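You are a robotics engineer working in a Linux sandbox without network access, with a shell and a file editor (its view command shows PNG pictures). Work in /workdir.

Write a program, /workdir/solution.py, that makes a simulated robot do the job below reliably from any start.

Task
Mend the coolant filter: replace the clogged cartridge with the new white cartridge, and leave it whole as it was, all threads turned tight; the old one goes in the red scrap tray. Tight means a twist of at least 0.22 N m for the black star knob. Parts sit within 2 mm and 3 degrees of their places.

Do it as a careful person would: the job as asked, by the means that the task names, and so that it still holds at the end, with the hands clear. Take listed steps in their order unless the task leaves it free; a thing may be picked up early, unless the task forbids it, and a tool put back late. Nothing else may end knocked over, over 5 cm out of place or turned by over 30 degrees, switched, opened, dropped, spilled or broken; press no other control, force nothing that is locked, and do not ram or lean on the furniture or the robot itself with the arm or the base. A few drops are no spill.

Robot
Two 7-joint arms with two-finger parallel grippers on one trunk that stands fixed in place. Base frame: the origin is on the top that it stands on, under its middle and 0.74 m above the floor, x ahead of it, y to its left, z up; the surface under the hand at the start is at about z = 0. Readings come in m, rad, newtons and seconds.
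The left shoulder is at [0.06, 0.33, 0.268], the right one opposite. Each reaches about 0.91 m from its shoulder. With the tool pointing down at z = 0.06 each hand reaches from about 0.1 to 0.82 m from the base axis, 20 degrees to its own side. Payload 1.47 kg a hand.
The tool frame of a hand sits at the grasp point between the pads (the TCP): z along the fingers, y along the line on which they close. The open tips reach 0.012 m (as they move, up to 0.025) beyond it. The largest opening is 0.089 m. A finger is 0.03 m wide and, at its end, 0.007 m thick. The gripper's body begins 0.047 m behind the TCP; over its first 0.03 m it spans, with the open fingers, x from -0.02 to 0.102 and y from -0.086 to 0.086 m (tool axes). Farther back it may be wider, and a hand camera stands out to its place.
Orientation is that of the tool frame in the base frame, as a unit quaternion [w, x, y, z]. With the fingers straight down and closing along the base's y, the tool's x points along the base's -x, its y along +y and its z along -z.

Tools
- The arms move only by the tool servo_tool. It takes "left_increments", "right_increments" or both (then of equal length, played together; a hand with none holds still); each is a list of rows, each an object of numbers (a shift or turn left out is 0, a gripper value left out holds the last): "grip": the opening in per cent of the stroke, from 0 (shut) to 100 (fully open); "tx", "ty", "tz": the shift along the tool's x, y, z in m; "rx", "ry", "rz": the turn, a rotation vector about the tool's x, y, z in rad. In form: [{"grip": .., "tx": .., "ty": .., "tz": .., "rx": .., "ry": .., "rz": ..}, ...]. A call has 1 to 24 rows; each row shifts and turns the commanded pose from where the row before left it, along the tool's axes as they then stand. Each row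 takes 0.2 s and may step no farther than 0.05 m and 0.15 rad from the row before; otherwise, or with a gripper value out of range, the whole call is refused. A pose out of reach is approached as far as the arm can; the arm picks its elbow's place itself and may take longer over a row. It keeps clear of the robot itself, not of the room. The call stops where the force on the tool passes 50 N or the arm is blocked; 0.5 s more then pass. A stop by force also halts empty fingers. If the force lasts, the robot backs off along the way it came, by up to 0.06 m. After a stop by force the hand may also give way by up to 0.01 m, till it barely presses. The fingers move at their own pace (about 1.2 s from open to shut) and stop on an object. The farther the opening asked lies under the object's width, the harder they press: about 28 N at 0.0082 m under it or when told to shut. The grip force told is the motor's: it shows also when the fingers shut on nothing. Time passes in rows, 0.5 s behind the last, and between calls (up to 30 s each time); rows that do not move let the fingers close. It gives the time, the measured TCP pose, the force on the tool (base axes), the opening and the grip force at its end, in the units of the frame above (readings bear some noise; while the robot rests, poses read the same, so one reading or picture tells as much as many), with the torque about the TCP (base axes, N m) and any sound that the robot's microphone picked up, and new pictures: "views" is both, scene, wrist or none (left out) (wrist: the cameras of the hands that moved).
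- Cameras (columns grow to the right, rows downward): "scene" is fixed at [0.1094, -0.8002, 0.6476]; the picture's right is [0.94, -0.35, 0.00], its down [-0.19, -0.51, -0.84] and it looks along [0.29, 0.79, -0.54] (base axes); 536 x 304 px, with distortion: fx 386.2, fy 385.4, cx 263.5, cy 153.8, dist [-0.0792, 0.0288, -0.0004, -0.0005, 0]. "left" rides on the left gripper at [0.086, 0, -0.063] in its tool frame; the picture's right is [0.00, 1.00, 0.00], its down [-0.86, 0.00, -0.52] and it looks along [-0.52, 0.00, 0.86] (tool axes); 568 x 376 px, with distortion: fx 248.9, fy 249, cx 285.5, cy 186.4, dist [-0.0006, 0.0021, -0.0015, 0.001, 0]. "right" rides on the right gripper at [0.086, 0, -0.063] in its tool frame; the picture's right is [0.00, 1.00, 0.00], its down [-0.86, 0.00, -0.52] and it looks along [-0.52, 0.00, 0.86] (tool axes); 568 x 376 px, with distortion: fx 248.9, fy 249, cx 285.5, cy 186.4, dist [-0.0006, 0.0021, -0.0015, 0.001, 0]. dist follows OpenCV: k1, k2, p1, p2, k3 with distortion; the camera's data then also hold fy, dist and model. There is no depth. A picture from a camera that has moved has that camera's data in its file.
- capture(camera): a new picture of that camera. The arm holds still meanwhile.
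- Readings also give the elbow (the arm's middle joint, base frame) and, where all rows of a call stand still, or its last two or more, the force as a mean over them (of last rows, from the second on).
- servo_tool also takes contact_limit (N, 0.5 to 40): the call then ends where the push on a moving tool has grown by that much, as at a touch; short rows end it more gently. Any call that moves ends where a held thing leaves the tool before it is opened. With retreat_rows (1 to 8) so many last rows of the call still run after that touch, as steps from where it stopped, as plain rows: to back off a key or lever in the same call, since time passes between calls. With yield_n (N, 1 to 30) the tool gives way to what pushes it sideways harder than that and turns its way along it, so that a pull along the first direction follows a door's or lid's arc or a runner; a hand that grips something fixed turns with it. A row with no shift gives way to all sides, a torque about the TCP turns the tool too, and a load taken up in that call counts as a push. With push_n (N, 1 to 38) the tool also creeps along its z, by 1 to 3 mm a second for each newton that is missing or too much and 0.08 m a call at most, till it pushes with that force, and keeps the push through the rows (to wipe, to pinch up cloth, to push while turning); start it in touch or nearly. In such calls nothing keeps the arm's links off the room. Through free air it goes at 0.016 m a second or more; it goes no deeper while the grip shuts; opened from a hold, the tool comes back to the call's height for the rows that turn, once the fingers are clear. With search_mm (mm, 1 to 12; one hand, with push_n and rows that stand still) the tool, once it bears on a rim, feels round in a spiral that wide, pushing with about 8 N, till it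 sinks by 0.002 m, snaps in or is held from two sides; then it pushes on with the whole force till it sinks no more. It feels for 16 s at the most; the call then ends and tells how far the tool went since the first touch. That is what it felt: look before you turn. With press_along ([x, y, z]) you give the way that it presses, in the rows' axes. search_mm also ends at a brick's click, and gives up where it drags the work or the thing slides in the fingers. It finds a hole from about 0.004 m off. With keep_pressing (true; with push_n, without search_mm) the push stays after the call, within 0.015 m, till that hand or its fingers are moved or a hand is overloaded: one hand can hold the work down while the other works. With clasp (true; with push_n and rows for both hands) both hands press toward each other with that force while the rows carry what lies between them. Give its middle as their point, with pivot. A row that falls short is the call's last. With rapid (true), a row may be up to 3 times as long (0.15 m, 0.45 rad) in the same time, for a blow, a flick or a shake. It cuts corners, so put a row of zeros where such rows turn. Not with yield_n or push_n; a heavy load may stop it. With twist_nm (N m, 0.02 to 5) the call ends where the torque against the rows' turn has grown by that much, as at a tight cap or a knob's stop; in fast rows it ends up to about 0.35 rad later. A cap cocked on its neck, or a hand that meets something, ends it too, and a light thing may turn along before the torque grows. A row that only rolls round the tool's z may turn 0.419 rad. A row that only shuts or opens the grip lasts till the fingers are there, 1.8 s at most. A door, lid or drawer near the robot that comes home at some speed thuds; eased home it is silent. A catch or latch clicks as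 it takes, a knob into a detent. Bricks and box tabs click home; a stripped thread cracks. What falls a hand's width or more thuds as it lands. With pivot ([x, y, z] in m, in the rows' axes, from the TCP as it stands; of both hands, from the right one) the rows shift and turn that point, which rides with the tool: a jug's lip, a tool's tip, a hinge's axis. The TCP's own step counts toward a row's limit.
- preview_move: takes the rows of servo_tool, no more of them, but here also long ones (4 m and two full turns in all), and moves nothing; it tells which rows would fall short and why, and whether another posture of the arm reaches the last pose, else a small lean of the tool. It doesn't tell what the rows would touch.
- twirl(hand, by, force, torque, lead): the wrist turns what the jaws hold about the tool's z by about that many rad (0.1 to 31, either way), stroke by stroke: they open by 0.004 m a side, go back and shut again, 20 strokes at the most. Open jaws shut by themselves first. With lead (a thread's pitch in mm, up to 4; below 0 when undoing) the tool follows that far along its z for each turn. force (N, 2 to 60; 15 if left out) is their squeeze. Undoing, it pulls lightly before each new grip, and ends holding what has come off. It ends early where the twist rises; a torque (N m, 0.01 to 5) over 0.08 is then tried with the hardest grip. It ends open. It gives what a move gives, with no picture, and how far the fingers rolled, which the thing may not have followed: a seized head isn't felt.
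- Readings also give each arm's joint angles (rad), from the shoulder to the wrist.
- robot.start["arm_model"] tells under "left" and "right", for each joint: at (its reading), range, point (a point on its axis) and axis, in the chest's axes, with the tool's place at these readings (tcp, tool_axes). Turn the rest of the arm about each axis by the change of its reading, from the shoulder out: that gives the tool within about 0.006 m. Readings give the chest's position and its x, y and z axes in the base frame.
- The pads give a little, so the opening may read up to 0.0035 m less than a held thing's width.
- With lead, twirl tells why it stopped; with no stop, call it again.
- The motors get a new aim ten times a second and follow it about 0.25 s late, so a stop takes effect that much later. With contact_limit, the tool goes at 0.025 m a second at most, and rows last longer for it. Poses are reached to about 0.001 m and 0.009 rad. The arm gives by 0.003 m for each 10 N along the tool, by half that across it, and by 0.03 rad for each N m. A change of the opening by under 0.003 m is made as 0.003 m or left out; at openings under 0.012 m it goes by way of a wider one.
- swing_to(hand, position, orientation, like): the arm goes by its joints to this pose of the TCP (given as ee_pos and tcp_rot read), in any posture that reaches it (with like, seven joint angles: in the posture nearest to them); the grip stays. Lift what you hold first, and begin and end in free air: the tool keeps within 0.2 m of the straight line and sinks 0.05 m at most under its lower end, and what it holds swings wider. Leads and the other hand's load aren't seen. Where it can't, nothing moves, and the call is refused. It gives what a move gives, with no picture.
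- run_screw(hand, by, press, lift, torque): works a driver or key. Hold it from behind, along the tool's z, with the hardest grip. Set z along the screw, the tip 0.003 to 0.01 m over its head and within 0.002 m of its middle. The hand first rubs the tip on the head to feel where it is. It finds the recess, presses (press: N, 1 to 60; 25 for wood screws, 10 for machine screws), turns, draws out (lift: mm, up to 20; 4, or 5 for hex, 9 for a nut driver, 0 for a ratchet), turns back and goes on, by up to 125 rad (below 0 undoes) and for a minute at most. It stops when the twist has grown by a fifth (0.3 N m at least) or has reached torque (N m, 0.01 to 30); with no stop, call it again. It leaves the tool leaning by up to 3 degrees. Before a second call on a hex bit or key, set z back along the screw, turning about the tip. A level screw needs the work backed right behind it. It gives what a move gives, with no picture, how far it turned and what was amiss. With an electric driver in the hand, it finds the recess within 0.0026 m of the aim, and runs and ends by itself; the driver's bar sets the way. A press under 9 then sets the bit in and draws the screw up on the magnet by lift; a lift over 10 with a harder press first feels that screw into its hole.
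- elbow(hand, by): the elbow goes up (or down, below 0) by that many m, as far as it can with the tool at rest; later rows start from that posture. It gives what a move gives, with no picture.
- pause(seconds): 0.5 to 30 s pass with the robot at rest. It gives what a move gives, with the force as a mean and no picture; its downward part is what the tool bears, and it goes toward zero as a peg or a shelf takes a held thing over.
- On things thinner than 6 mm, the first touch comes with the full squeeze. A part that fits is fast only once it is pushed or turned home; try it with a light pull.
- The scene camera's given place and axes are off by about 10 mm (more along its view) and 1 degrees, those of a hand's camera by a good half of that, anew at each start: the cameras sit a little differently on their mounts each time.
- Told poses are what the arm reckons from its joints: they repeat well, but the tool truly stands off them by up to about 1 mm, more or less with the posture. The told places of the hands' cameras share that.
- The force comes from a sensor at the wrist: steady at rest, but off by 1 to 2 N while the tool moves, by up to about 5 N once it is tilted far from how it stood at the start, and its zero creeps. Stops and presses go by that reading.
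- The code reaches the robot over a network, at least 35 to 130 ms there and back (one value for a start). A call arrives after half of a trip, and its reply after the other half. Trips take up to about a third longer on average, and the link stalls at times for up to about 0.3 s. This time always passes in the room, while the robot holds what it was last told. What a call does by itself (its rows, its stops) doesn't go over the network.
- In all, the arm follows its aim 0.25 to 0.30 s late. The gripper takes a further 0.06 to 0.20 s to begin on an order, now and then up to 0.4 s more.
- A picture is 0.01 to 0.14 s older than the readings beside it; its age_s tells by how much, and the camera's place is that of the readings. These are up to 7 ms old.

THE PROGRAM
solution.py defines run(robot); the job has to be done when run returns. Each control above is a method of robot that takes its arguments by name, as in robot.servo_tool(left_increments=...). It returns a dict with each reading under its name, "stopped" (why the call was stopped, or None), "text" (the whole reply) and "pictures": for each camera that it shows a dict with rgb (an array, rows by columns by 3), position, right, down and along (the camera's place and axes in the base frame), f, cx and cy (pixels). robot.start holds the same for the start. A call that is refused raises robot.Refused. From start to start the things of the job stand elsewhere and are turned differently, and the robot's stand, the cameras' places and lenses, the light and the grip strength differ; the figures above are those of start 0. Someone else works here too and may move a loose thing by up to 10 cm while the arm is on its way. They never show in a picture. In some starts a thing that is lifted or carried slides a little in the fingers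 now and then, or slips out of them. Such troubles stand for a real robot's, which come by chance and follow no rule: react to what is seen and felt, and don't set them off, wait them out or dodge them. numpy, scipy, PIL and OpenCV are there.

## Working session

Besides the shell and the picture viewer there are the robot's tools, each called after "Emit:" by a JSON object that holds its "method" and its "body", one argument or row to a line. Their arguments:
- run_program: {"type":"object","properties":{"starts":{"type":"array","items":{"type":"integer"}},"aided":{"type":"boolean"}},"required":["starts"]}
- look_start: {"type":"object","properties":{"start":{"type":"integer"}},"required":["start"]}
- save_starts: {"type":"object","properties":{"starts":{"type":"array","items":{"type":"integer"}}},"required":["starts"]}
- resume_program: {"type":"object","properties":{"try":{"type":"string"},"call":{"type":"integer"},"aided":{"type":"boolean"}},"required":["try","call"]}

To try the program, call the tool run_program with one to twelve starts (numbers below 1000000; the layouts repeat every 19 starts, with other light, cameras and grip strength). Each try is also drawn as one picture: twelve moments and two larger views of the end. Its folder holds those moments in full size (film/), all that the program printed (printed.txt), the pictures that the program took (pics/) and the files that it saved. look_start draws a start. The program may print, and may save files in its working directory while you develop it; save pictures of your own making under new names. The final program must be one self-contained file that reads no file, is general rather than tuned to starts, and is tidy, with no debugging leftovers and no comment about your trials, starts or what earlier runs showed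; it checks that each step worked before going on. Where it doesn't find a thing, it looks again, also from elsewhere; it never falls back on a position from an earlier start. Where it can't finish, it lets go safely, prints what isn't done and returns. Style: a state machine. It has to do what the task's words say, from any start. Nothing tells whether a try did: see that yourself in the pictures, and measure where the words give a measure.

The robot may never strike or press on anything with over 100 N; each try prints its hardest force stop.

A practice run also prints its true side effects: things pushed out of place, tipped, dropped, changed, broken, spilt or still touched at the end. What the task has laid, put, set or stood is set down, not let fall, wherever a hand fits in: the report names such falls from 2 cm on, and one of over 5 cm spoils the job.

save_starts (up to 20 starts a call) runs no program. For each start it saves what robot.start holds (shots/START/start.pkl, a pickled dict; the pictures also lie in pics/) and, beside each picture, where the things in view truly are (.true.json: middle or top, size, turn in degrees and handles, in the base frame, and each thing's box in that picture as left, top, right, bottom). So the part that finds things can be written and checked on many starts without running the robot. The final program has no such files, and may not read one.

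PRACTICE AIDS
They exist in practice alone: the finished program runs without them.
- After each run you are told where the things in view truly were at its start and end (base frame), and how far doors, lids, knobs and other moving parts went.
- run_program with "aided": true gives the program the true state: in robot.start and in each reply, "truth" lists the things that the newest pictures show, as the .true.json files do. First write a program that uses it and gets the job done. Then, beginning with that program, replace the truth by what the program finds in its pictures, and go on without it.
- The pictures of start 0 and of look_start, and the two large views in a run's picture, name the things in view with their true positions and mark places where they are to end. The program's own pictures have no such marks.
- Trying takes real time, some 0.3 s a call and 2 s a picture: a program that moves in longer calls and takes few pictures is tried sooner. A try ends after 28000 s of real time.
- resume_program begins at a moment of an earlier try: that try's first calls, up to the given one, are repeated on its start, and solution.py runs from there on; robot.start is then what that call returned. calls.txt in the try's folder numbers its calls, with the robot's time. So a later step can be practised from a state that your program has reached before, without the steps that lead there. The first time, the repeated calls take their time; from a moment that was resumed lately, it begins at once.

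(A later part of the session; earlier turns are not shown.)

Emit:
{"method": "run_program", "body": {
  "starts": [57,58,59,60,61,62,63,64,65,66,67,68],
  "aided": true
}}

```text
start 57: the program ran to its end; ended at 1308 s after 454 calls; force stops 0; side effects: none; picture: runs/027_start57/film.png
truly, at the start (base frame, m): white cartridge middle [0.13, -0.182, 0.032], turned -103.0 degrees; blue filter housing middle [0.21, -0.05, 0.087], turned -90.0 degrees; black star knob middle [0.21, -0.05, 0.143], turned -90.0 degrees; scrap top [0.309, 0.128, 0.004], turned -104.0 degrees; red scrap tray middle [0.309, 0.128, 0.018], turned -104.0 degrees; leaflet middle [0.578, -0.141, 0.133], turned -86.0 degrees
truly, at the end (base frame, m): blue filter housing middle [0.21, -0.05, 0.087], turned -63.0 degrees; black star knob middle [0.21, -0.05, 0.142], turned -141.0 degrees; clogged cartridge middle [0.31, 0.126, 0.036], turned -90.0 degrees; scrap top [0.309, 0.128, 0.004], turned -104.0 degrees; red scrap tray middle [0.309, 0.128, 0.018], turned -104.0 degrees
star knob: it slipped out of the fingers
housing: it slipped out of the fingers
retainer: it slipped out of the fingers
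retainer: it slipped out of the fingers
new cartridge: the arm fell short
retainer: it slipped out of the fingers
housing: it slipped out of the fingers
Done: the new cartridge is in, the knob is tight and the clogged cartridge is in the tray.

start 58: the simulator could not run this start; take another

start 59: the simulator could not run this start; take another

start 60: the program ran to its end; ended at 1044 s after 373 calls; force stops 0; side effects: none; picture: runs/027_start60/film.png
truly, at the start (base frame, m): white cartridge middle [0.152, -0.206, 0.032], turned -123.0 degrees; blue filter housing middle [0.26, -0.05, 0.087], turned -90.0 degrees; black star knob middle [0.26, -0.05, 0.143], turned -90.0 degrees; scrap top [0.158, 0.122, 0.004], turned -111.0 degrees; leaflet middle [0.605, -0.063, 0.133], turned -111.0 degrees; red scrap tray middle [0.158, 0.122, 0.018], turned -111.0 degrees
truly, at the end (base frame, m): blue filter housing middle [0.26, -0.05, 0.087], turned -90.0 degrees; black star knob middle [0.26, -0.05, 0.142], turned -108.0 degrees; clogged cartridge middle [0.162, 0.121, 0.036], turned -58.0 degrees; scrap top [0.158, 0.122, 0.004], turned -111.0 degrees; red scrap tray middle [0.158, 0.122, 0.018], turned -111.0 degrees
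retainer: it slipped out of the fingers
retainer: it slipped out of the fingers
retainer: it slipped out of the fingers
new cartridge: it slipped out of the fingers
retainer: it slipped out of the fingers
Done: the new cartridge is in, the knob is tight and the clogged cartridge is in the tray.

start 61: the program ran to its end; ended at 930 s after 291 calls; force stops 0; side effects: none; picture: runs/027_start61/film.png
truly, at the start (base frame, m): white cartridge middle [0.22, -0.274, 0.032], turned -176.0 degrees; blue filter housing middle [0.26, -0.15, 0.087], turned -90.0 degrees; black star knob middle [0.26, -0.15, 0.143], turned -90.0 degrees; scrap top [0.306, 0.047, 0.004], turned -122.0 degrees; leaflet middle [0.549, -0.056, 0.133], turned -97.0 degrees; red scrap tray middle [0.306, 0.047, 0.018], turned -122.0 degrees
truly, at the end (base frame, m): white cartridge middle [0.26, -0.15, 0.074], turned -145.0 degrees; blue filter housing middle [0.261, -0.15, 0.087], turned -87.0 degrees; black star knob middle [0.26, -0.15, 0.142], turned -59.0 degrees; clogged cartridge middle [0.305, 0.045, 0.036], turned -72.0 degrees; scrap top [0.305, 0.048, 0.004], turned -121.0 degrees; leaflet middle [0.549, -0.056, 0.133], turned -97.0 degrees; red scrap tray middle [0.305, 0.048, 0.018], turned -121.0 degrees
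star knob: it slipped out of the fingers
new cartridge: it slipped out of the fingers
Done: the new cartridge is in, the knob is tight and the clogged cartridge is in the tray.

start 62: the program ran to its end; ended at 2552 s after 658 calls; force stops 0; side effects: none; picture: runs/027_start62/film.png
truly, at the start (base frame, m): white cartridge middle [0.282, -0.161, 0.032], turned -173.0 degrees; blue filter housing middle [0.21, -0.15, 0.087], turned -90.0 degrees; black star knob middle [0.21, -0.15, 0.143], turned -90.0 degrees; scrap top [0.173, 0.123, 0.004], turned -124.0 degrees; leaflet middle [0.482, -0.186, 0.133], turned -71.0 degrees
truly, at the end (base frame, m): white cartridge middle [0.282, -0.161, 0.032], turned -173.0 degrees; blue filter housing middle [0.21, -0.15, 0.087], turned -90.0 degrees; black star knob middle [0.253, -0.161, 0.071], turned -148.0 degrees; scrap top [0.168, 0.154, 0.004], turned -125.0 degrees; leaflet middle [0.482, -0.186, 0.133], turned -71.0 degrees; red scrap tray middle [0.168, 0.154, 0.018], turned -125.0 degrees
star knob: it slipped out of the fingers
star knob: it is not where it was expected
star knob: it is not where it was expected
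star knob: it is not where it was expected
star knob: it is not where it was expected
star knob: it is not where it was expected
star knob: it is not where it was expected
star knob: it is not where it was expected
Not done: star knob off the filter, housing off the filter, retainer off the filter, clogged cartridge into the tray, new cartridge onto the filter, retainer onto the filter, housing onto the filter, star knob onto the filter, knob tightened.

start 63: the program ran to its end; ended at 861 s after 292 calls; force stops 0; side effects: none; picture: runs/027_start63/film.png
truly, at the start (base frame, m): white cartridge middle [0.327, -0.203, 0.032], turned 91.0 degrees; blue filter housing middle [0.26, -0.05, 0.087], turned -90.0 degrees; black star knob middle [0.26, -0.05, 0.143], turned -90.0 degrees; scrap top [0.216, 0.19, 0.004], turned -53.0 degrees; leaflet middle [0.56, 0.078, 0.133], turned -109.0 degrees; red scrap tray middle [0.216, 0.19, 0.018], turned -53.0 degrees
truly, at the end (base frame, m): white cartridge middle [0.26, -0.05, 0.074], turned 117.0 degrees; blue filter housing middle [0.26, -0.049, 0.087], turned -79.0 degrees; black star knob middle [0.26, -0.05, 0.142], turned -143.0 degrees; clogged cartridge middle [0.216, 0.19, 0.036], turned -77.0 degrees; scrap top [0.216, 0.19, 0.004], turned -53.0 degrees; leaflet middle [0.56, 0.078, 0.133], turned -109.0 degrees; red scrap tray middle [0.216, 0.19, 0.018], turned -53.0 degrees
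new cartridge: it slipped out of the fingers
housing: it slipped out of the fingers
Done: the new cartridge is in, the knob is tight and the clogged cartridge is in the tray.

start 64: the program ran to its end; ended at 1017 s after 400 calls; force stops 0; side effects: none; picture: runs/027_start64/film.png
truly, at the start (base frame, m): white cartridge middle [0.24, -0.295, 0.032], turned 111.0 degrees; blue filter housing middle [0.26, -0.15, 0.087], turned -90.0 degrees; black star knob middle [0.26, -0.15, 0.143], turned -90.0 degrees; scrap top [0.148, 0.119, 0.004], turned -96.0 degrees; leaflet middle [0.535, -0.171, 0.133], turned -110.0 degrees
truly, at the end (base frame, m): white cartridge middle [0.26, -0.15, 0.074], turned -169.0 degrees; blue filter housing middle [0.26, -0.15, 0.087], turned -70.0 degrees; black star knob middle [0.26, -0.15, 0.142], turned -117.0 degrees; clogged cartridge middle [0.151, 0.121, 0.036], turned -54.0 degrees; scrap top [0.148, 0.119, 0.004], turned -96.0 degrees; leaflet middle [0.535, -0.171, 0.133], turned -110.0 degrees
retainer: it slipped out of the fingers
new cartridge: it slipped out of the fingers
housing: it slipped out of the fingers
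Done: the new cartridge is in, the knob is tight and the clogged cartridge is in the tray.

start 65: the program ran to its end; ended at 1185 s after 418 calls; force stops 0; side effects: none; picture: runs/027_start65/film.png
truly, at the start (base frame, m): white cartridge middle [0.2, -0.198, 0.032], turned 24.0 degrees; blue filter housing middle [0.26, -0.05, 0.087], turned -90.0 degrees; black star knob middle [0.26, -0.05, 0.143], turned -90.0 degrees; scrap top [0.204, 0.172, 0.004], turned -125.0 degrees; leaflet middle [0.53, -0.187, 0.133], turned -107.0 degrees; red scrap tray middle [0.204, 0.172, 0.018], turned -125.0 degrees
truly, at the end (base frame, m): blue filter housing middle [0.26, -0.05, 0.087], turned -121.0 degrees; black star knob middle [0.26, -0.05, 0.142], turned 123.0 degrees; clogged cartridge middle [0.205, 0.17, 0.036], turned -72.0 degrees; scrap top [0.204, 0.172, 0.004], turned -125.0 degrees; leaflet middle [0.53, -0.187, 0.133], turned -107.0 degrees; red scrap tray middle [0.204, 0.172, 0.018], turned -125.0 degrees
star knob: it slipped out of the fingers
star knob: it slipped out of the fingers
star knob: it slipped out of the fingers
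housing: it slipped out of the fingers
retainer: it slipped out of the fingers
Done: the new cartridge is in, the knob is tight and the clogged cartridge is in the tray.

start 66: the program did not end by itself; ended at 101 s after 52 calls; force stops 0; side effects: none; picture: runs/027_start66/film.png
truly, at the start (base frame, m): white cartridge middle [0.297, -0.039, 0.032], turned -101.0 degrees; blue filter housing middle [0.21, -0.1, 0.087], turned -90.0 degrees; black star knob middle [0.21, -0.1, 0.143], turned -90.0 degrees; scrap top [0.183, 0.194, 0.004], turned -80.0 degrees; leaflet middle [0.531, 0.004, 0.133], turned -74.0 degrees; red scrap tray middle [0.183, 0.194, 0.018], turned -80.0 degrees
truly, at the end (base frame, m): white cartridge middle [0.297, -0.039, 0.032], turned -101.0 degrees; blue filter housing middle [0.21, -0.1, 0.087], turned -90.0 degrees; black star knob middle [0.21, -0.1, 0.143], turned -90.0 degrees; scrap top [0.183, 0.194, 0.004], turned -80.0 degrees; leaflet middle [0.531, 0.004, 0.133], turned -74.0 degrees; red scrap tray middle [0.183, 0.194, 0.018], turned -80.0 degrees

start 67: the program did not end by itself; ended at 105 s after 53 calls; force stops 0; side effects: none; picture: runs/027_start67/film.png
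truly, at the start (base frame, m): white cartridge middle [0.118, -0.021, 0.032], turned 145.0 degrees; blue filter housing middle [0.16, -0.15, 0.087], turned -90.0 degrees; black star knob middle [0.16, -0.15, 0.143], turned -90.0 degrees; scrap top [0.216, 0.123, 0.004], turned -99.0 degrees; leaflet middle [0.444, -0.067, 0.133], turned -81.0 degrees; red scrap tray middle [0.216, 0.123, 0.018], turned -99.0 degrees
truly, at the end (base frame, m): white cartridge middle [0.118, -0.021, 0.032], turned 145.0 degrees; blue filter housing middle [0.16, -0.15, 0.087], turned -90.0 degrees; black star knob middle [0.16, -0.15, 0.143], turned -90.0 degrees; scrap top [0.216, 0.123, 0.004], turned -99.0 degrees; leaflet middle [0.444, -0.067, 0.133], turned -81.0 degrees; red scrap tray middle [0.216, 0.123, 0.018], turned -99.0 degrees

start 68: the program ran to its end; ended at 2288 s after 969 calls; force stops 0; side effects: none; picture: runs/027_start68/film.png
truly, at the start (base frame, m): white cartridge middle [-0.002, -0.11, 0.032], turned -120.0 degrees; blue filter housing middle [0.21, -0.1, 0.087], turned -90.0 degrees; black star knob middle [0.21, -0.1, 0.143], turned -90.0 degrees; scrap top [0.19, 0.131, 0.004], turned -67.0 degrees; leaflet middle [0.467, 0.021, 0.133], turned -104.0 degrees; red scrap tray middle [0.19, 0.131, 0.018], turned -67.0 degrees
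truly, at the end (base frame, m): blue filter housing middle [0.21, -0.1, 0.087], turned -78.0 degrees; black star knob middle [0.21, -0.1, 0.142], turned -123.0 degrees; clogged cartridge middle [0.19, 0.13, 0.036], turned -90.0 degrees; scrap top [0.19, 0.131, 0.004], turned -67.0 degrees; leaflet middle [0.469, 0.021, 0.133], turned -103.0 degrees; red scrap tray middle [0.19, 0.131, 0.018], turned -67.0 degrees
housing: it did not come to rest where it should
housing: it did not come to rest where it should
housing: it did not come to rest where it should
housing: it did not come to rest where it should
housing: it did not come to rest where it should
housing: it did not come to rest where it should
housing: it did not come to rest where it should
housing: it did not come to rest where it should
housing: it did not come to rest where it should
housing: it did not come to rest where it should
housing: it did not come to rest where it should
housing: it slipped out of the fingers
retainer: it slipped out of the fingers
retainer: the fingers met something on the way down
new cartridge: it slipped out of the fingers
new cartridge: it slipped out of the fingers
new cartridge: it slipped out of the fingers
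retainer: it slipped out of the fingers
retainer: it is not where it was expected
retainer: it is not where it was expected
housing: the arm fell short
housing: it found no way there; nothing moved
housing: the arm fell short
housing: it found no way there; nothing moved
housing: the arm fell short
housing: it found no way there; nothing moved
housing: the arm fell short
housing: it found no way there; nothing moved
housing: the arm fell short
housing: it slipped out of the fingers
housing: it slipped out of the fingers
Done: the new cartridge is in, the knob is tight and the clogged cartridge is in the tray.
```

```bash
cd /workdir; ls; ls runs | tail -30; wc -l src/*; for s in 66 67 58 59; do echo == $s; ls runs/027_start$s; tail -20 runs/027_start$s/printed.txt; tail -5 runs/027_start$s/calls.txt; done
```

```text
dev
pics
runs
shots
solution.py
src
start0
022_start65
022_start66
022_start67
022_start68
023_start57
023_start61
023_start62
023_start67
024_start57
024_start61
025_start57
025_start61
025_start62
025_start67
026_start57
026_start58
026_start62
026_start63
027_start57
027_start58
027_start59
027_start60
027_start61
027_start62
027_start63
027_start64
027_start65
027_start66
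027_start67
027_start68
    5 src/build.sh
   91 src/dbg.py
  575 src/p1_vision.py
  345 src/p2_motion.py
  628 src/p3_job.py
   27 src/x_drop.py
   43 src/x_plant.py
   15 src/x_torque.py
 1729 total
== 66
calls.txt
film
film.png
full.txt
pics
printed.txt
solution.py
48 95.8 s servo_tool
49 97.5 s servo_tool
50 98.3 s servo_tool
51 99.7 s servo_tool
52 100.5 s servo_tool
== 67
calls.txt
film
film.png
full.txt
pics
printed.txt
solution.py
49 99.5 s servo_tool
50 101.2 s servo_tool
51 102.1 s servo_tool
52 103.6 s servo_tool
53 104.5 s servo_tool
== 58
full.txt
pics
printed.txt
solution.py
retainer: it slipped out of the fingers
== 59
full.txt
pics
printed.txt
solution.py
clogged cartridge: it slipped out of the fingers
clogged cartridge: it slipped out of the fingerstail: cannot open 'runs/027_start58/calls.txt' for reading: No such file or directory
tail: cannot open 'runs/027_start59/calls.txt' for reading: No such file or directory
```

```bash
cd /workdir; cat src/p1_vision.py
```

```text
"""Replaces the cartridge of the coolant filter, using the right arm and its hand camera.

The filter is a stack on a threaded rod: cartridge, retainer, housing and star knob. The state
machine in Job takes it apart, puts the clogged cartridge in the tray and builds it up again.
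"""
import math
from contextlib import suppress
from dataclasses import dataclass, field, replace
from functools import cached_property

import cv2
import numpy as np
from scipy.optimize import least_squares
from scipy.spatial.transform import Rotation

UP = np.array([0.0, 0.0, 1.0])


class Setback(Exception):
    """A step did not work out."""


class OutOfReach(Setback):
    """The arm can't get there from its present posture."""


# ---------------------------------------------------------------------------- geometry

def turn(rotvec):
    return Rotation.from_rotvec(rotvec).as_matrix()


def wrap(angle):
    return (angle + math.pi) % (2 * math.pi) - math.pi


def toward(angle):
    return np.array([math.cos(angle), math.sin(angle), 0.0])


def apart(a, b):
    """The distance between two places, seen from above."""
    return math.hypot(a[0] - b[0], a[1] - b[1])


def level_grid(low, high, cell, z=0.0):
    x, y = np.meshgrid(np.arange(low[0], high[0], cell), np.arange(low[1], high[1], cell), indexing='ij')
    return np.dstack([x, y, np.full_like(x, z)])


class Pose:
    """A frame: its origin p and its axes, the columns of R."""

    def __init__(self, p, R=None):
        self.p = np.array(p, float)
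        self.R = np.eye(3) if R is None else R

    def __matmul__(self, other):
        return Pose(self.outer(other.p), self.R @ other.R)

    @property
    def axis(self):
        return self.R[:, 2]

    @property
    def tilt(self):
        return math.acos(np.clip(self.R[2, 2], -1, 1))

    def inverse(self):
        return Pose(-self.R.T @ self.p, self.R.T)

    def outer(self, points):
        return points @ self.R.T + self.p

    def inner(self, points):
        return (points - self.p) @ self.R

    def nudged(self, twist):
        return Pose(self.p + twist[:3], turn(twist[3:]) @ self.R)

    def twist_to(self, other):
        return np.r_[other.p - self.p, Rotation.from_matrix(other.R @ self.R.T).as_rotvec()]


# ---------------------------------------------------------------------------- the parts

ANGLES = np.linspace(0, 2 * math.pi, 60, endpoint=False)
CIRCLE = np.stack([np.cos(ANGLES), np.sin(ANGLES), 0 * ANGLES], 1)
LOBE = 2 * math.pi / 5


def rims(*circles, notch=0.0):
    """Points on circles (radius, height in mm) round the z axis, notched five times for a star."""
    dip = notch * (1 - np.cos(5 * ANGLES))[:, None] / 2
    return np.concatenate([CIRCLE * (r - dip) + UP * z for r, z in circles]) / 1000


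@dataclass
class Hold:
    """A way to pinch a part: how far up its axis, how wide it is there, and what ledge the fingers stay above."""
    height: float
    width: float
    ledge: float = 0.0


@dataclass
class Shape:
    """A part's looks: convex pieces (tone, points) and round marks (tone, radius, height, side) on its ends.

    It can rest at the tilts in rests (degrees), and rights itself from a lean of up to steady (rad).
    """
    tone: str
    pieces: list
    marks: list
    rests: tuple
    steady: float
    standing: Hold
    lying: Hold
    inverted: Hold
    star: bool = False

    @cached_property
    def points(self):
        return np.concatenate([points for _, points in self.pieces])

    @property
    def height(self):
        return self.points[:, 2].max()

    @property
    def radius(self):
        return self.points[:, 0].max()

    def middle(self, pose):
        return pose.outer(UP * self.height / 2)

    def hold(self, pose):
        return self.standing if pose.tilt < 0.35 else self.inverted if pose.tilt > 2.9 else self.lying

    def resting(self, xy, floor, tilt=0.0, heading=0.0):
        """The pose with the part's middle over xy and its top tilted toward the heading."""
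        R = turn(UP * heading) @ turn([0, tilt, 0])
        return Pose([*(xy[:2] - R[:2, 2] * self.height / 2), floor - (self.points @ R[2]).min()], R)


KNOB = Shape(
    'dark',
    [('dark', rims((9.1, 0), (9.1, 12))), ('dark', rims((16.5, 11.2), (18.3, 13), (18.3, 21.1), (16.5, 22.9), notch=4))],
    [('yellow', 5.8, 23, 1)],
    (0, 51, 90, 180), 0.45, Hold(0.0166, 0.034), Hold(0.017, 0.034), Hold(0.003, 0.018, 0.011), star=True)
HOUSING = Shape(
    'blue',
    [('blue', rims((27.8, 0), (27.8, 84.4), (24.1, 88.4)))],
    [('dark', 4.4, 88.5, 1), ('dark', 25, 0, -1)],
    (0, 90, 180), 0.4, Hold(0.0664, 0.056), Hold(0.05, 0.056), Hold(0.022, 0.056))
RETAINER = Shape(
    'yellow',
    [('yellow', rims((8, 0), (8, 5.4))), ('yellow', rims((17.8, 5.4), (17.8, 9.3))),
     ('yellow', rims((10.6, 9.3), (10.6, 20.4), (9.6, 21.4)))],
    [('dark', 4.3, 21.2, 1), ('dark', 4.3, 0, -1)],
    (0, 121, 180), 0.9, Hold(0.0215, 0.022, 0.009), Hold(0.0075, 0.036), Hold(0.0075, 0.036))
CARTRIDGE = Shape(
    'dark',
    [('dark', rims((20.9, 0), (20.9, 4.6))), (None, rims((20, 4.6), (20, 59.4))), ('dark', rims((20.9, 59.4), (20.9, 64)))],
    [('dark', 8.8, 64, 1), ('dark', 8.8, 0, -1)],
    (0, 90), 0.45, Hold(0.052, 0.041), Hold(0.034, 0.041), Hold(0.012, 0.041))

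BASE_TOP = 0.042
ROD_TIP = 0.143
KNOB_TOP = 0.154
PITCH_MM = 1.25
TIGHT = 0.4
PROOF = 0.3
TRAY_SIZE = np.array([0.17, 0.13])
TRAY_RIM = 0.035
TRAY_FLOOR = 0.004


@dataclass(eq=False)
class Part:
    """A loose part. Its place is 'rod', 'bench', 'tray', 'hand' or 'lost'; seat is its height on the rod."""
    name: str
    shape: Shape
    seat: float
    place: str = 'rod'
    pose: Pose = None
    yaw: float = None
    seat_yaw: float = None
    missed_at: list = field(default_factory=list)

    @property
    def points(self):
        return self.pose.outer(self.shape.points)

    @property
    def middle(self):
        return self.shape.middle(self.pose)

    @property
    def top(self):
        return self.points[:, 2].max()

    @property
    def yaws(self):
        """The headings of the hand at which the fingers close square on the part."""
        R, hold = self.pose.R, self.shape.hold(self.pose)
        if hold is self.shape.lying:
            return math.atan2(R[1, 2], R[0, 2]) + np.array([0, math.pi])
        if hold is self.shape.standing and self.shape.star:
            return math.atan2(R[1, 0], R[0, 0]) + np.arange(10) * LOBE / 2
        return (self.yaw or 0.0) + ANGLES[::3]

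    def miss(self):
        self.place = 'lost'
        self.missed_at.append(self.middle)

    def misses(self, pose):
        """How often the part could not be taken at that place."""
        return sum(apart(place, self.shape.middle(pose)) < 0.02 for place in self.missed_at)


# ---------------------------------------------------------------------------- the hand's camera

SHARP = 0.04


def fingertip(opening):
    """How far the tips reach past the TCP: they swing back as the fingers open."""
    return np.interp(opening, [0.0, 0.02, 0.042, 0.056, 0.072, 0.089], [0.025, 0.025, 0.024, 0.0216, 0.018, 0.012])


def finger_boxes(opening):
    tip, inside = fingertip(opening), opening / 2
    boxes = []
    for half, near, far, back, front in ((0.016, -0.0005, 0.008, -0.06, 0.001), (0.016, 0.0, 0.014, -0.06, -0.018),
                                         (0.019, 0.004, 0.028, -0.09, -0.04), (0.019, 0.0, 0.055, -0.12, -0.06)):
        low, high = np.array([-half, inside + near, tip + back]), np.array([half, inside + far, tip + front])
        boxes += [(low, high), (low * [1, -1, 1], high * [1, -1, 1])]
    return boxes


def picture_pose(picture):
    axes = np.column_stack([picture['right'], picture['down'], picture['along']])
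    return Pose(picture['position'], Rotation.from_matrix(axes).as_matrix())


def sample(image, uv):
    flat = uv.reshape(-1, uv.shape[-2], 2).astype(np.float32)
    return cv2.remap(image, flat, None, cv2.INTER_LINEAR).reshape(uv.shape[:-1] + image.shape[2:])


class Camera:
    """Where the camera sits on the tool, as told and as measured, and how the bare bench looks to it."""

    def __init__(self, told):
        self.told = self.mount = told
        self.grey = None

    def balance(self, views):
        self.grey = np.median(np.concatenate([view.picture['rgb'][40:230, 150:420].reshape(-1, 3) for view in views]), 0)

    def calibrate(self, sightings, point):
        """Fits the mount and the place of one point to its pixels in several views. Gives the point, or None if too few agree."""
        def misses(x):
            self.mount = self.told.nudged(x[:6])
            return np.array([view.project(point + [*x[6:], 0]) - uv for view, uv in sightings])

        while len(sightings) >= 7:
            best = least_squares(lambda x: np.r_[misses(x).ravel() / 0.3, x[:6] / 0.01], np.zeros(8), x_scale=0.001, loss='soft_l1').x
            sizes = np.linalg.norm(misses(best), axis=1)
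            if sizes.max() < 2.0:
                return point + [*best[6:], 0]
            sightings = [sighting for sighting, size in zip(sightings, sizes) if size < sizes.max()]
        self.mount = self.told
        return None


class View:
    """A picture, with the tool's pose and opening when it was taken."""

    def __init__(self, camera, picture, tool, opening):
        self.camera, self.picture, self.tool, self.opening = camera, picture, tool, opening
        self.slopes = {}

    @property
    def eye(self):
        return self.tool @ self.camera.mount

    @cached_property
    def rgb(self):
        return (self.picture['rgb'] / self.camera.grey).astype(np.float32)

    @cached_property
    def light(self):
        return cv2.GaussianBlur(self.rgb.max(2), (0, 0), 3) + 0.15

    @cached_property
    def bare(self):
        """1 where the picture shows the bare bench: wide, smooth and grey."""
        rgb = cv2.GaussianBlur(self.rgb, (0, 0), 1.2)
        level = rgb.mean(2)
        grey = (np.ptp(rgb, axis=2) < 0.1 * level + 0.02) & (level > 0.5) & (level < 1.45)
        smooth = np.hypot(*np.gradient(level)) < 0.035 * level
        mask = cv2.morphologyEx((grey & smooth).astype(np.uint8), cv2.MORPH_OPEN, np.ones((5, 5)))
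        count, labels, stats, _ = cv2.connectedComponentsWithStats(mask, connectivity=4)
        return ((stats[:, cv2.CC_STAT_AREA] > 8000) & (np.arange(count) > 0))[labels].astype(np.float32)

    def project(self, points):
        local = self.eye.inner(points)
        x, y = np.moveaxis(local[..., :2] / np.maximum(local[..., 2:], 0.01), -1, 0)
        lens = self.picture
        k1, k2, p1, p2, _ = lens['dist']
        rr = np.minimum(x * x + y * y, 3.0)
        radial = 1 + k1 * rr + k2 * rr * rr
        u = x * radial + 2 * p1 * x * y + p2 * (rr + 2 * x * x)
        v = y * radial + 2 * p2 * x * y + p1 * (rr + 2 * y * y)
        return np.stack([u * lens['f'] + lens['cx'], v * lens['fy'] + lens['cy']], -1)

    def shows(self, points):
        """Tells for each point whether it lies in the picture and clear of the fingers."""
        uv = self.project(points)
        shown = np.all((uv > 3) & (uv < np.array(self.picture['rgb'].shape[1::-1]) - 4), -1)
        eye = self.camera.mount.p
        rays = self.tool.inner(points) - eye
        rays[np.abs(rays) < 1e-9] = 1e-9
        for low, high in finger_boxes(self.opening):
            a, b = (low - eye) / rays, (high - eye) / rays
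            enter, leave = np.minimum(a, b).max(-1), np.maximum(a, b).min(-1)
            shown &= ~((enter < leave) & (enter < 1) & (leave > 0))
        return shown

    def shows_bare(self, points):
        return self.shows(points) & (sample(self.bare, self.project(points)) > 0.5)

    def tone(self, name):
        red, green, blue = np.moveaxis(self.rgb, -1, 0)
        return {'dark': -self.rgb.max(2), 'blue': blue - red, 'yellow': green - blue}[name]

    def contrast(self, name, uv, normals, blur=0.7):
        """How steeply a tone falls off along the normals."""
        if (name, blur) not in self.slopes:
            image = cv2.GaussianBlur(self.tone(name), (0, 0), blur)
            self.slopes[name, blur] = np.dstack(np.gradient(image)[::-1]) * max(1.0, blur)
        return -(sample(self.slopes[name, blur], uv) * normals).sum(-1)

    def brightness(self, uv):
        return np.maximum(sample(self.light, uv), 0.15)


# ---------------------------------------------------------------------------- finding things in pictures

def outline(shape, pose, view, spacing=3.0):
    """The edges that a part should show: a list of (tone, points, outward normals in the picture)."""
    eye = view.eye.p
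    bodies = [(tone, pose.outer(points)) for tone, points in shape.pieces]
    for tone, radius, height, side in shape.marks:
        points = pose.outer(rims((radius, height)))
        sight = eye - points[0]
        if side * (sight @ pose.axis) > 0.25 * np.linalg.norm(sight):
            bodies.append((tone, points))
    hulls = []
    for tone, points in bodies:
        uv = view.project(points)
        order = cv2.convexHull(uv.astype(np.float32), returnPoints=False)[:, 0]
        sides = np.roll(uv[order], -1, 0) - uv[order]
        lengths = np.linalg.norm(sides, axis=1) + 1e-9
        hulls.append((tone, points[order], uv[order], lengths, sides[:, ::-1] * [1, -1] / lengths[:, None]))
    edges = []
    for i, (tone, corners, _, lengths, normals) in enumerate(hulls):
        if tone is None:
            continue
        ends = np.cumsum(lengths)
        along = np.linspace(0, ends[-1], int(np.clip(ends[-1] / spacing, 12, 400)), endpoint=False)
        k = np.searchsorted(ends, along)
        rest = ((ends[k] - along) / lengths[k])[:, None]
        points = corners[k] * rest + np.roll(corners, -1, 0)[k] * (1 - rest)
        keep = np.ones(len(points), bool)
        for j in (i - 1, i + 1):
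            if 0 <= j and max(i, j) < len(shape.pieces):
                other, _, other_uv, _, other_normals = hulls[j]
                free = ((view.project(points)[:, None] - other_uv) * other_normals).sum(2).max(1) > 0.3
                if other != tone:
                    free |= (pose.inner(points)[:, :2] * ((eye - points) @ pose.R)[:, :2]).sum(1) > 0
                keep &= free
        if keep.any():
            edges.append((tone, points[keep], normals[k][keep]))
    return edges


def edge_offsets(view, tone, uv, normals, reach):
    """For each point the offset (px) and the contrast of the best edge along its normal."""
    steps = np.arange(-reach - 0.5, reach + 0.6, 0.5)
    contrast = view.contrast(tone, uv[:, None] + steps[:, None] * normals[:, None], normals[:, None])
    contrast /= view.brightness(uv)[:, None]
    middle = contrast[:, 1:-1]
    peaks = np.where((middle >= contrast[:, :-2]) & (middle > contrast[:, 2:]), middle, 0)
    k = (peaks * np.exp(-0.5 * (steps[1:-1] / reach) ** 2)).argmax(1)
    row = np.arange(len(uv))
    before, at, after = contrast[row, k], contrast[row, k + 1], contrast[row, k + 2]
    shift = np.clip(0.5 * (after - before) / np.maximum(2 * at - before - after, 1e-6), -1, 1)
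    return steps[k + 1] + 0.5 * shift, peaks[row, k]


def fit(shape, guess, views, freedom, reaches=(5, 4, 3, 2, 2), shown=0.6):
    """Moves a part's pose till its outline lies on the pictures' edges.

    The rows of freedom are the twists that the pose may take, each as long as is to be expected.
    Gives the share of the outline that was found, of which at least `shown` counts, and the pose.
    """
    amounts, pose, share = np.zeros(len(freedom)), guess, 0.0
    for reach in reaches:
        slopes, offsets, contrasts, total = [], [], [], 0
        for view in views:
            for tone, points, normals in outline(shape, pose, view):
                total += len(points)
                keep = view.shows(points)
                if keep.any():
                    points, normals = points[keep], normals[keep]
                    uv = view.project(points)
                    moves = freedom[:, None, :3] + np.cross(freedom[:, None, 3:], points - pose.p)
                    slopes.append(((view.project(points + 0.01 * moves) - uv) * normals).sum(2).T / 0.01)
                    offset, contrast = edge_offsets(view, tone, uv, normals, reach)
                    offsets.append(offset)
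                    contrasts.append(contrast)
        if not slopes:
            return 0.0, pose
        slopes, offsets = np.concatenate(slopes), np.concatenate(offsets)
        trust = np.clip(np.concatenate(contrasts) / SHARP, 0, 1)
        step = np.zeros(len(freedom))
        for _ in range(4):
            weighted = slopes.T * trust ** 2 / (1 + ((offsets - slopes @ step) / (0.35 * reach)) ** 2) ** 2
            step = np.linalg.solve(weighted @ slopes + np.eye(len(step)), weighted @ offsets - amounts)
        amounts += step
        pose = guess.nudged(amounts @ freedom)
        share = float(np.sum(trust * np.exp(-0.5 * (offsets - slopes @ step) ** 2)) / max(len(trust), shown * total))
    return share, pose


def about(point, pose, shifts, turns):
    """Twists for a pose: plain shifts, and turns round a point."""
    return np.array([np.r_[shift, 0, 0, 0] for shift in shifts] + [np.r_[np.cross(w, pose.p - point), w] for w in turns])


def sliding(shape, pose):
    """The freedom of a part that rests on a level surface."""
    shifts, turns = [[0.006, 0, 0], [0, 0.006, 0]], [0.3 * UP]
    if shape.hold(pose) is shape.lying:
        shifts.append(0.001 * UP)
        turns += [0.05 * np.cross(UP, pose.axis), 0.3 * pose.axis]
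    return about(shape.middle(pose), pose, shifts, turns)


def blobs(view, shape, around, span, z):
    """The places on a level where the picture shows patches of a part's tone and size, the plainest first."""
    cell = 0.004
    grid = level_grid(around[:2] - span, around[:2] + span, cell, z)
    seen = view.shows(grid).astype(np.float32)
    image = -np.log(view.rgb.max(2) + 0.1) if shape.tone == 'dark' else view.tone(shape.tone) / view.light
    value = sample(image, view.project(grid))

    def mean(width):
        return cv2.GaussianBlur(value * seen, (0, 0), width / cell) / (cv2.GaussianBlur(seen, (0, 0), width / cell) + 1e-3)

    response = (mean(0.4 * shape.radius) - mean(1.5 * shape.radius)) * seen
    peaks = (response == cv2.dilate(response, np.ones((9, 9)))) & (response > 0.05)
    return grid[peaks][np.argsort(-response[peaks])]


def match(shape, view, place, floor, rests):
    """Tries the ways that a part can rest near a place, and gives the likeliest poses."""
    span = min(0.036, 0.6 * shape.height)
    shifts = level_grid([-span, -span], [span + 1e-6, span + 1e-6], 0.003).reshape(-1, 1, 3)
    scale = view.picture['f'] / np.linalg.norm(place - view.eye.p)
    found = []
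    for tilt in rests:
        headings = range(0, 360, 15) if tilt % 180 else range(0, 72, 18) if shape.star else [0]
        scored = []
        for heading in headings:
            pose = shape.resting(place, floor, math.radians(tilt), math.radians(heading))
            hits = []
            for tone, points, normals in outline(shape, pose, view, 0.004 * scale):
                uv = view.project(points + shifts)
                contrast = view.contrast(tone, uv, normals, max(1, round(0.0015 * scale))) / view.brightness(uv)
                hits.append(np.clip(contrast / (1.5 * SHARP), -0.5, 1))
            score = np.concatenate(hits, 1).mean(1)
            scored.append((score.max(), Pose(pose.p + shifts[score.argmax(), 0], pose.R)))
        found += best_first(scored)[:4 if tilt % 180 else 1]
    poses = [pose for score, pose in found if score > 0.3]
    if shape.star:
        poses += [pose @ Pose([0, 0, 0], turn(UP * LOBE / 2)) for pose in poses if shape.hold(pose) is shape.lying]
    return poses


def best_first(scored):
    return sorted(scored, key=lambda entry: -entry[0])


def find(shape, view, around, span, floor_at, rests, count):
    """The likely poses of a part, as (share of its outline found, pose). floor_at gives None where it can't be."""
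    places = blobs(view, shape, around, span, (floor_at(around) or 0.0) + 0.7 * shape.height)
    places = [place for place in places if floor_at(place) is not None][:count]
    guesses = [guess for place in places for guess in match(shape, view, place, floor_at(place), rests)]
    found = [fit(shape, guess, [view], sliding(shape, guess)) for guess in guesses]
    return best_first((share, pose) for share, pose in found if floor_at(shape.middle(pose)) is not None)


def agreed(shape, finds, tolerance):
    """Ranks the finds of several views by the shares of the two views that show them best."""
    def alike(a, b):
        return apart(shape.middle(a), shape.middle(b)) < tolerance and abs(a.tilt - b.tilt) < 0.3

    ranked = []
    for found in finds:
        for share, pose in found:
            others = [s for other in finds if other is not found for s, p in other if alike(pose, p)]
            ranked.append((share + min(share, max(others, default=0.0)), pose))
    return best_first(ranked)


def brass_ring(view, near):
    """The pixel at the middle of the brass insert in the knob on top of the housing, or None."""
    housings = find(replace(HOUSING, marks=[]), view, near, 0.08, lambda place: BASE_TOP, (0,), 3)
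    if not housings:
        return None
    spokes, axis = CIRCLE[::2], housings[0][1].p[:2]
    places = level_grid(axis - 0.012, axis + 0.012, 0.0005, KNOB_TOP).reshape(-1, 1, 3)
    yellow = view.tone('yellow')
    inner, outer = (sample(yellow, view.project(places + radius * spokes)) for radius in (0.0048, 0.009))
    score = np.minimum(inner, 0.5).mean(1) - np.abs(outer).mean(1)
    middle, radius = places[score.argmax(), 0].copy(), 0.0056
    steps = np.linspace(-0.002, 0.002, 41)
    for _ in range(4):
        uv = view.project(middle + spokes[:, None] * (radius + steps)[:, None])
        normals = uv[:, -1] - uv[:, 0]
        normals /= np.linalg.norm(normals, axis=1)[:, None]
        edges = steps[view.contrast('yellow', uv, normals[:, None]).argmax(1)]
        change = np.linalg.lstsq(np.c_[spokes[:, :2], np.ones(len(spokes))], edges, rcond=None)[0]
        middle[:2] += change[:2]
        radius += change[2]
    sound = score.max() > 0.05 and 0.0045 < radius < 0.0072 and view.shows(middle + 0.006 * spokes).all()
    return view.project(middle) if sound else None


def is_clogged(view, pose):
    """Tells whether a cartridge's pleats are brown; None if too little of them shows."""
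    points = pose.outer(rims((20, 15), (20, 25), (20, 35), (20, 45)))
    sight = view.eye.p - points
    facing = (sight * ((pose.inner(points) * [1, 1, 0]) @ pose.R.T)).sum(1) > 0.003 * np.linalg.norm(sight, axis=1)
    points = points[facing & view.shows(points)]
    if len(points) < 10:
        return None
    red, _, blue = np.median(sample(view.rgb, view.project(points)), 0)
    return bool(red - blue > 0.28 * (red + blue))


def find_tray(views, around, span):
    """The pose of the red tray, or None."""
    cell = 0.005
    grid = level_grid(around[:2] - span, around[:2] + span, cell, TRAY_RIM - 0.005)
    evidence = np.zeros(grid.shape[:2], np.float32)
    for view in views:
        red, green, blue = np.moveaxis(sample(view.rgb, view.project(grid)), -1, 0)
        evidence += view.shows(grid) & (red > 2 * np.maximum(green, blue)) & (red > 0.2)
        evidence -= 2 * view.shows_bare(grid)
    evidence = np.clip(evidence, -1, 1)
    offsets = level_grid([-0.11, -0.11], [0.111, 0.111], cell)
    pull = 0.02 * np.linalg.norm(grid[..., :2] - around[:2], axis=2) / span
    found = []
    for angle in np.radians(range(0, 180, 6)):
        R = turn(UP * angle)
        inside = np.all(np.abs(offsets @ R)[..., :2] < TRAY_SIZE / 2, -1).astype(np.float32)
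        score = cv2.filter2D(evidence, -1, inside / inside.sum(), borderType=cv2.BORDER_CONSTANT) - pull
        found.append((score.max(), Pose(grid.reshape(-1, 3)[score.argmax()] * [1, 1, 0], R)))
    score, pose = best_first(found)[0]
    return pose if score > 0.25 else None
```

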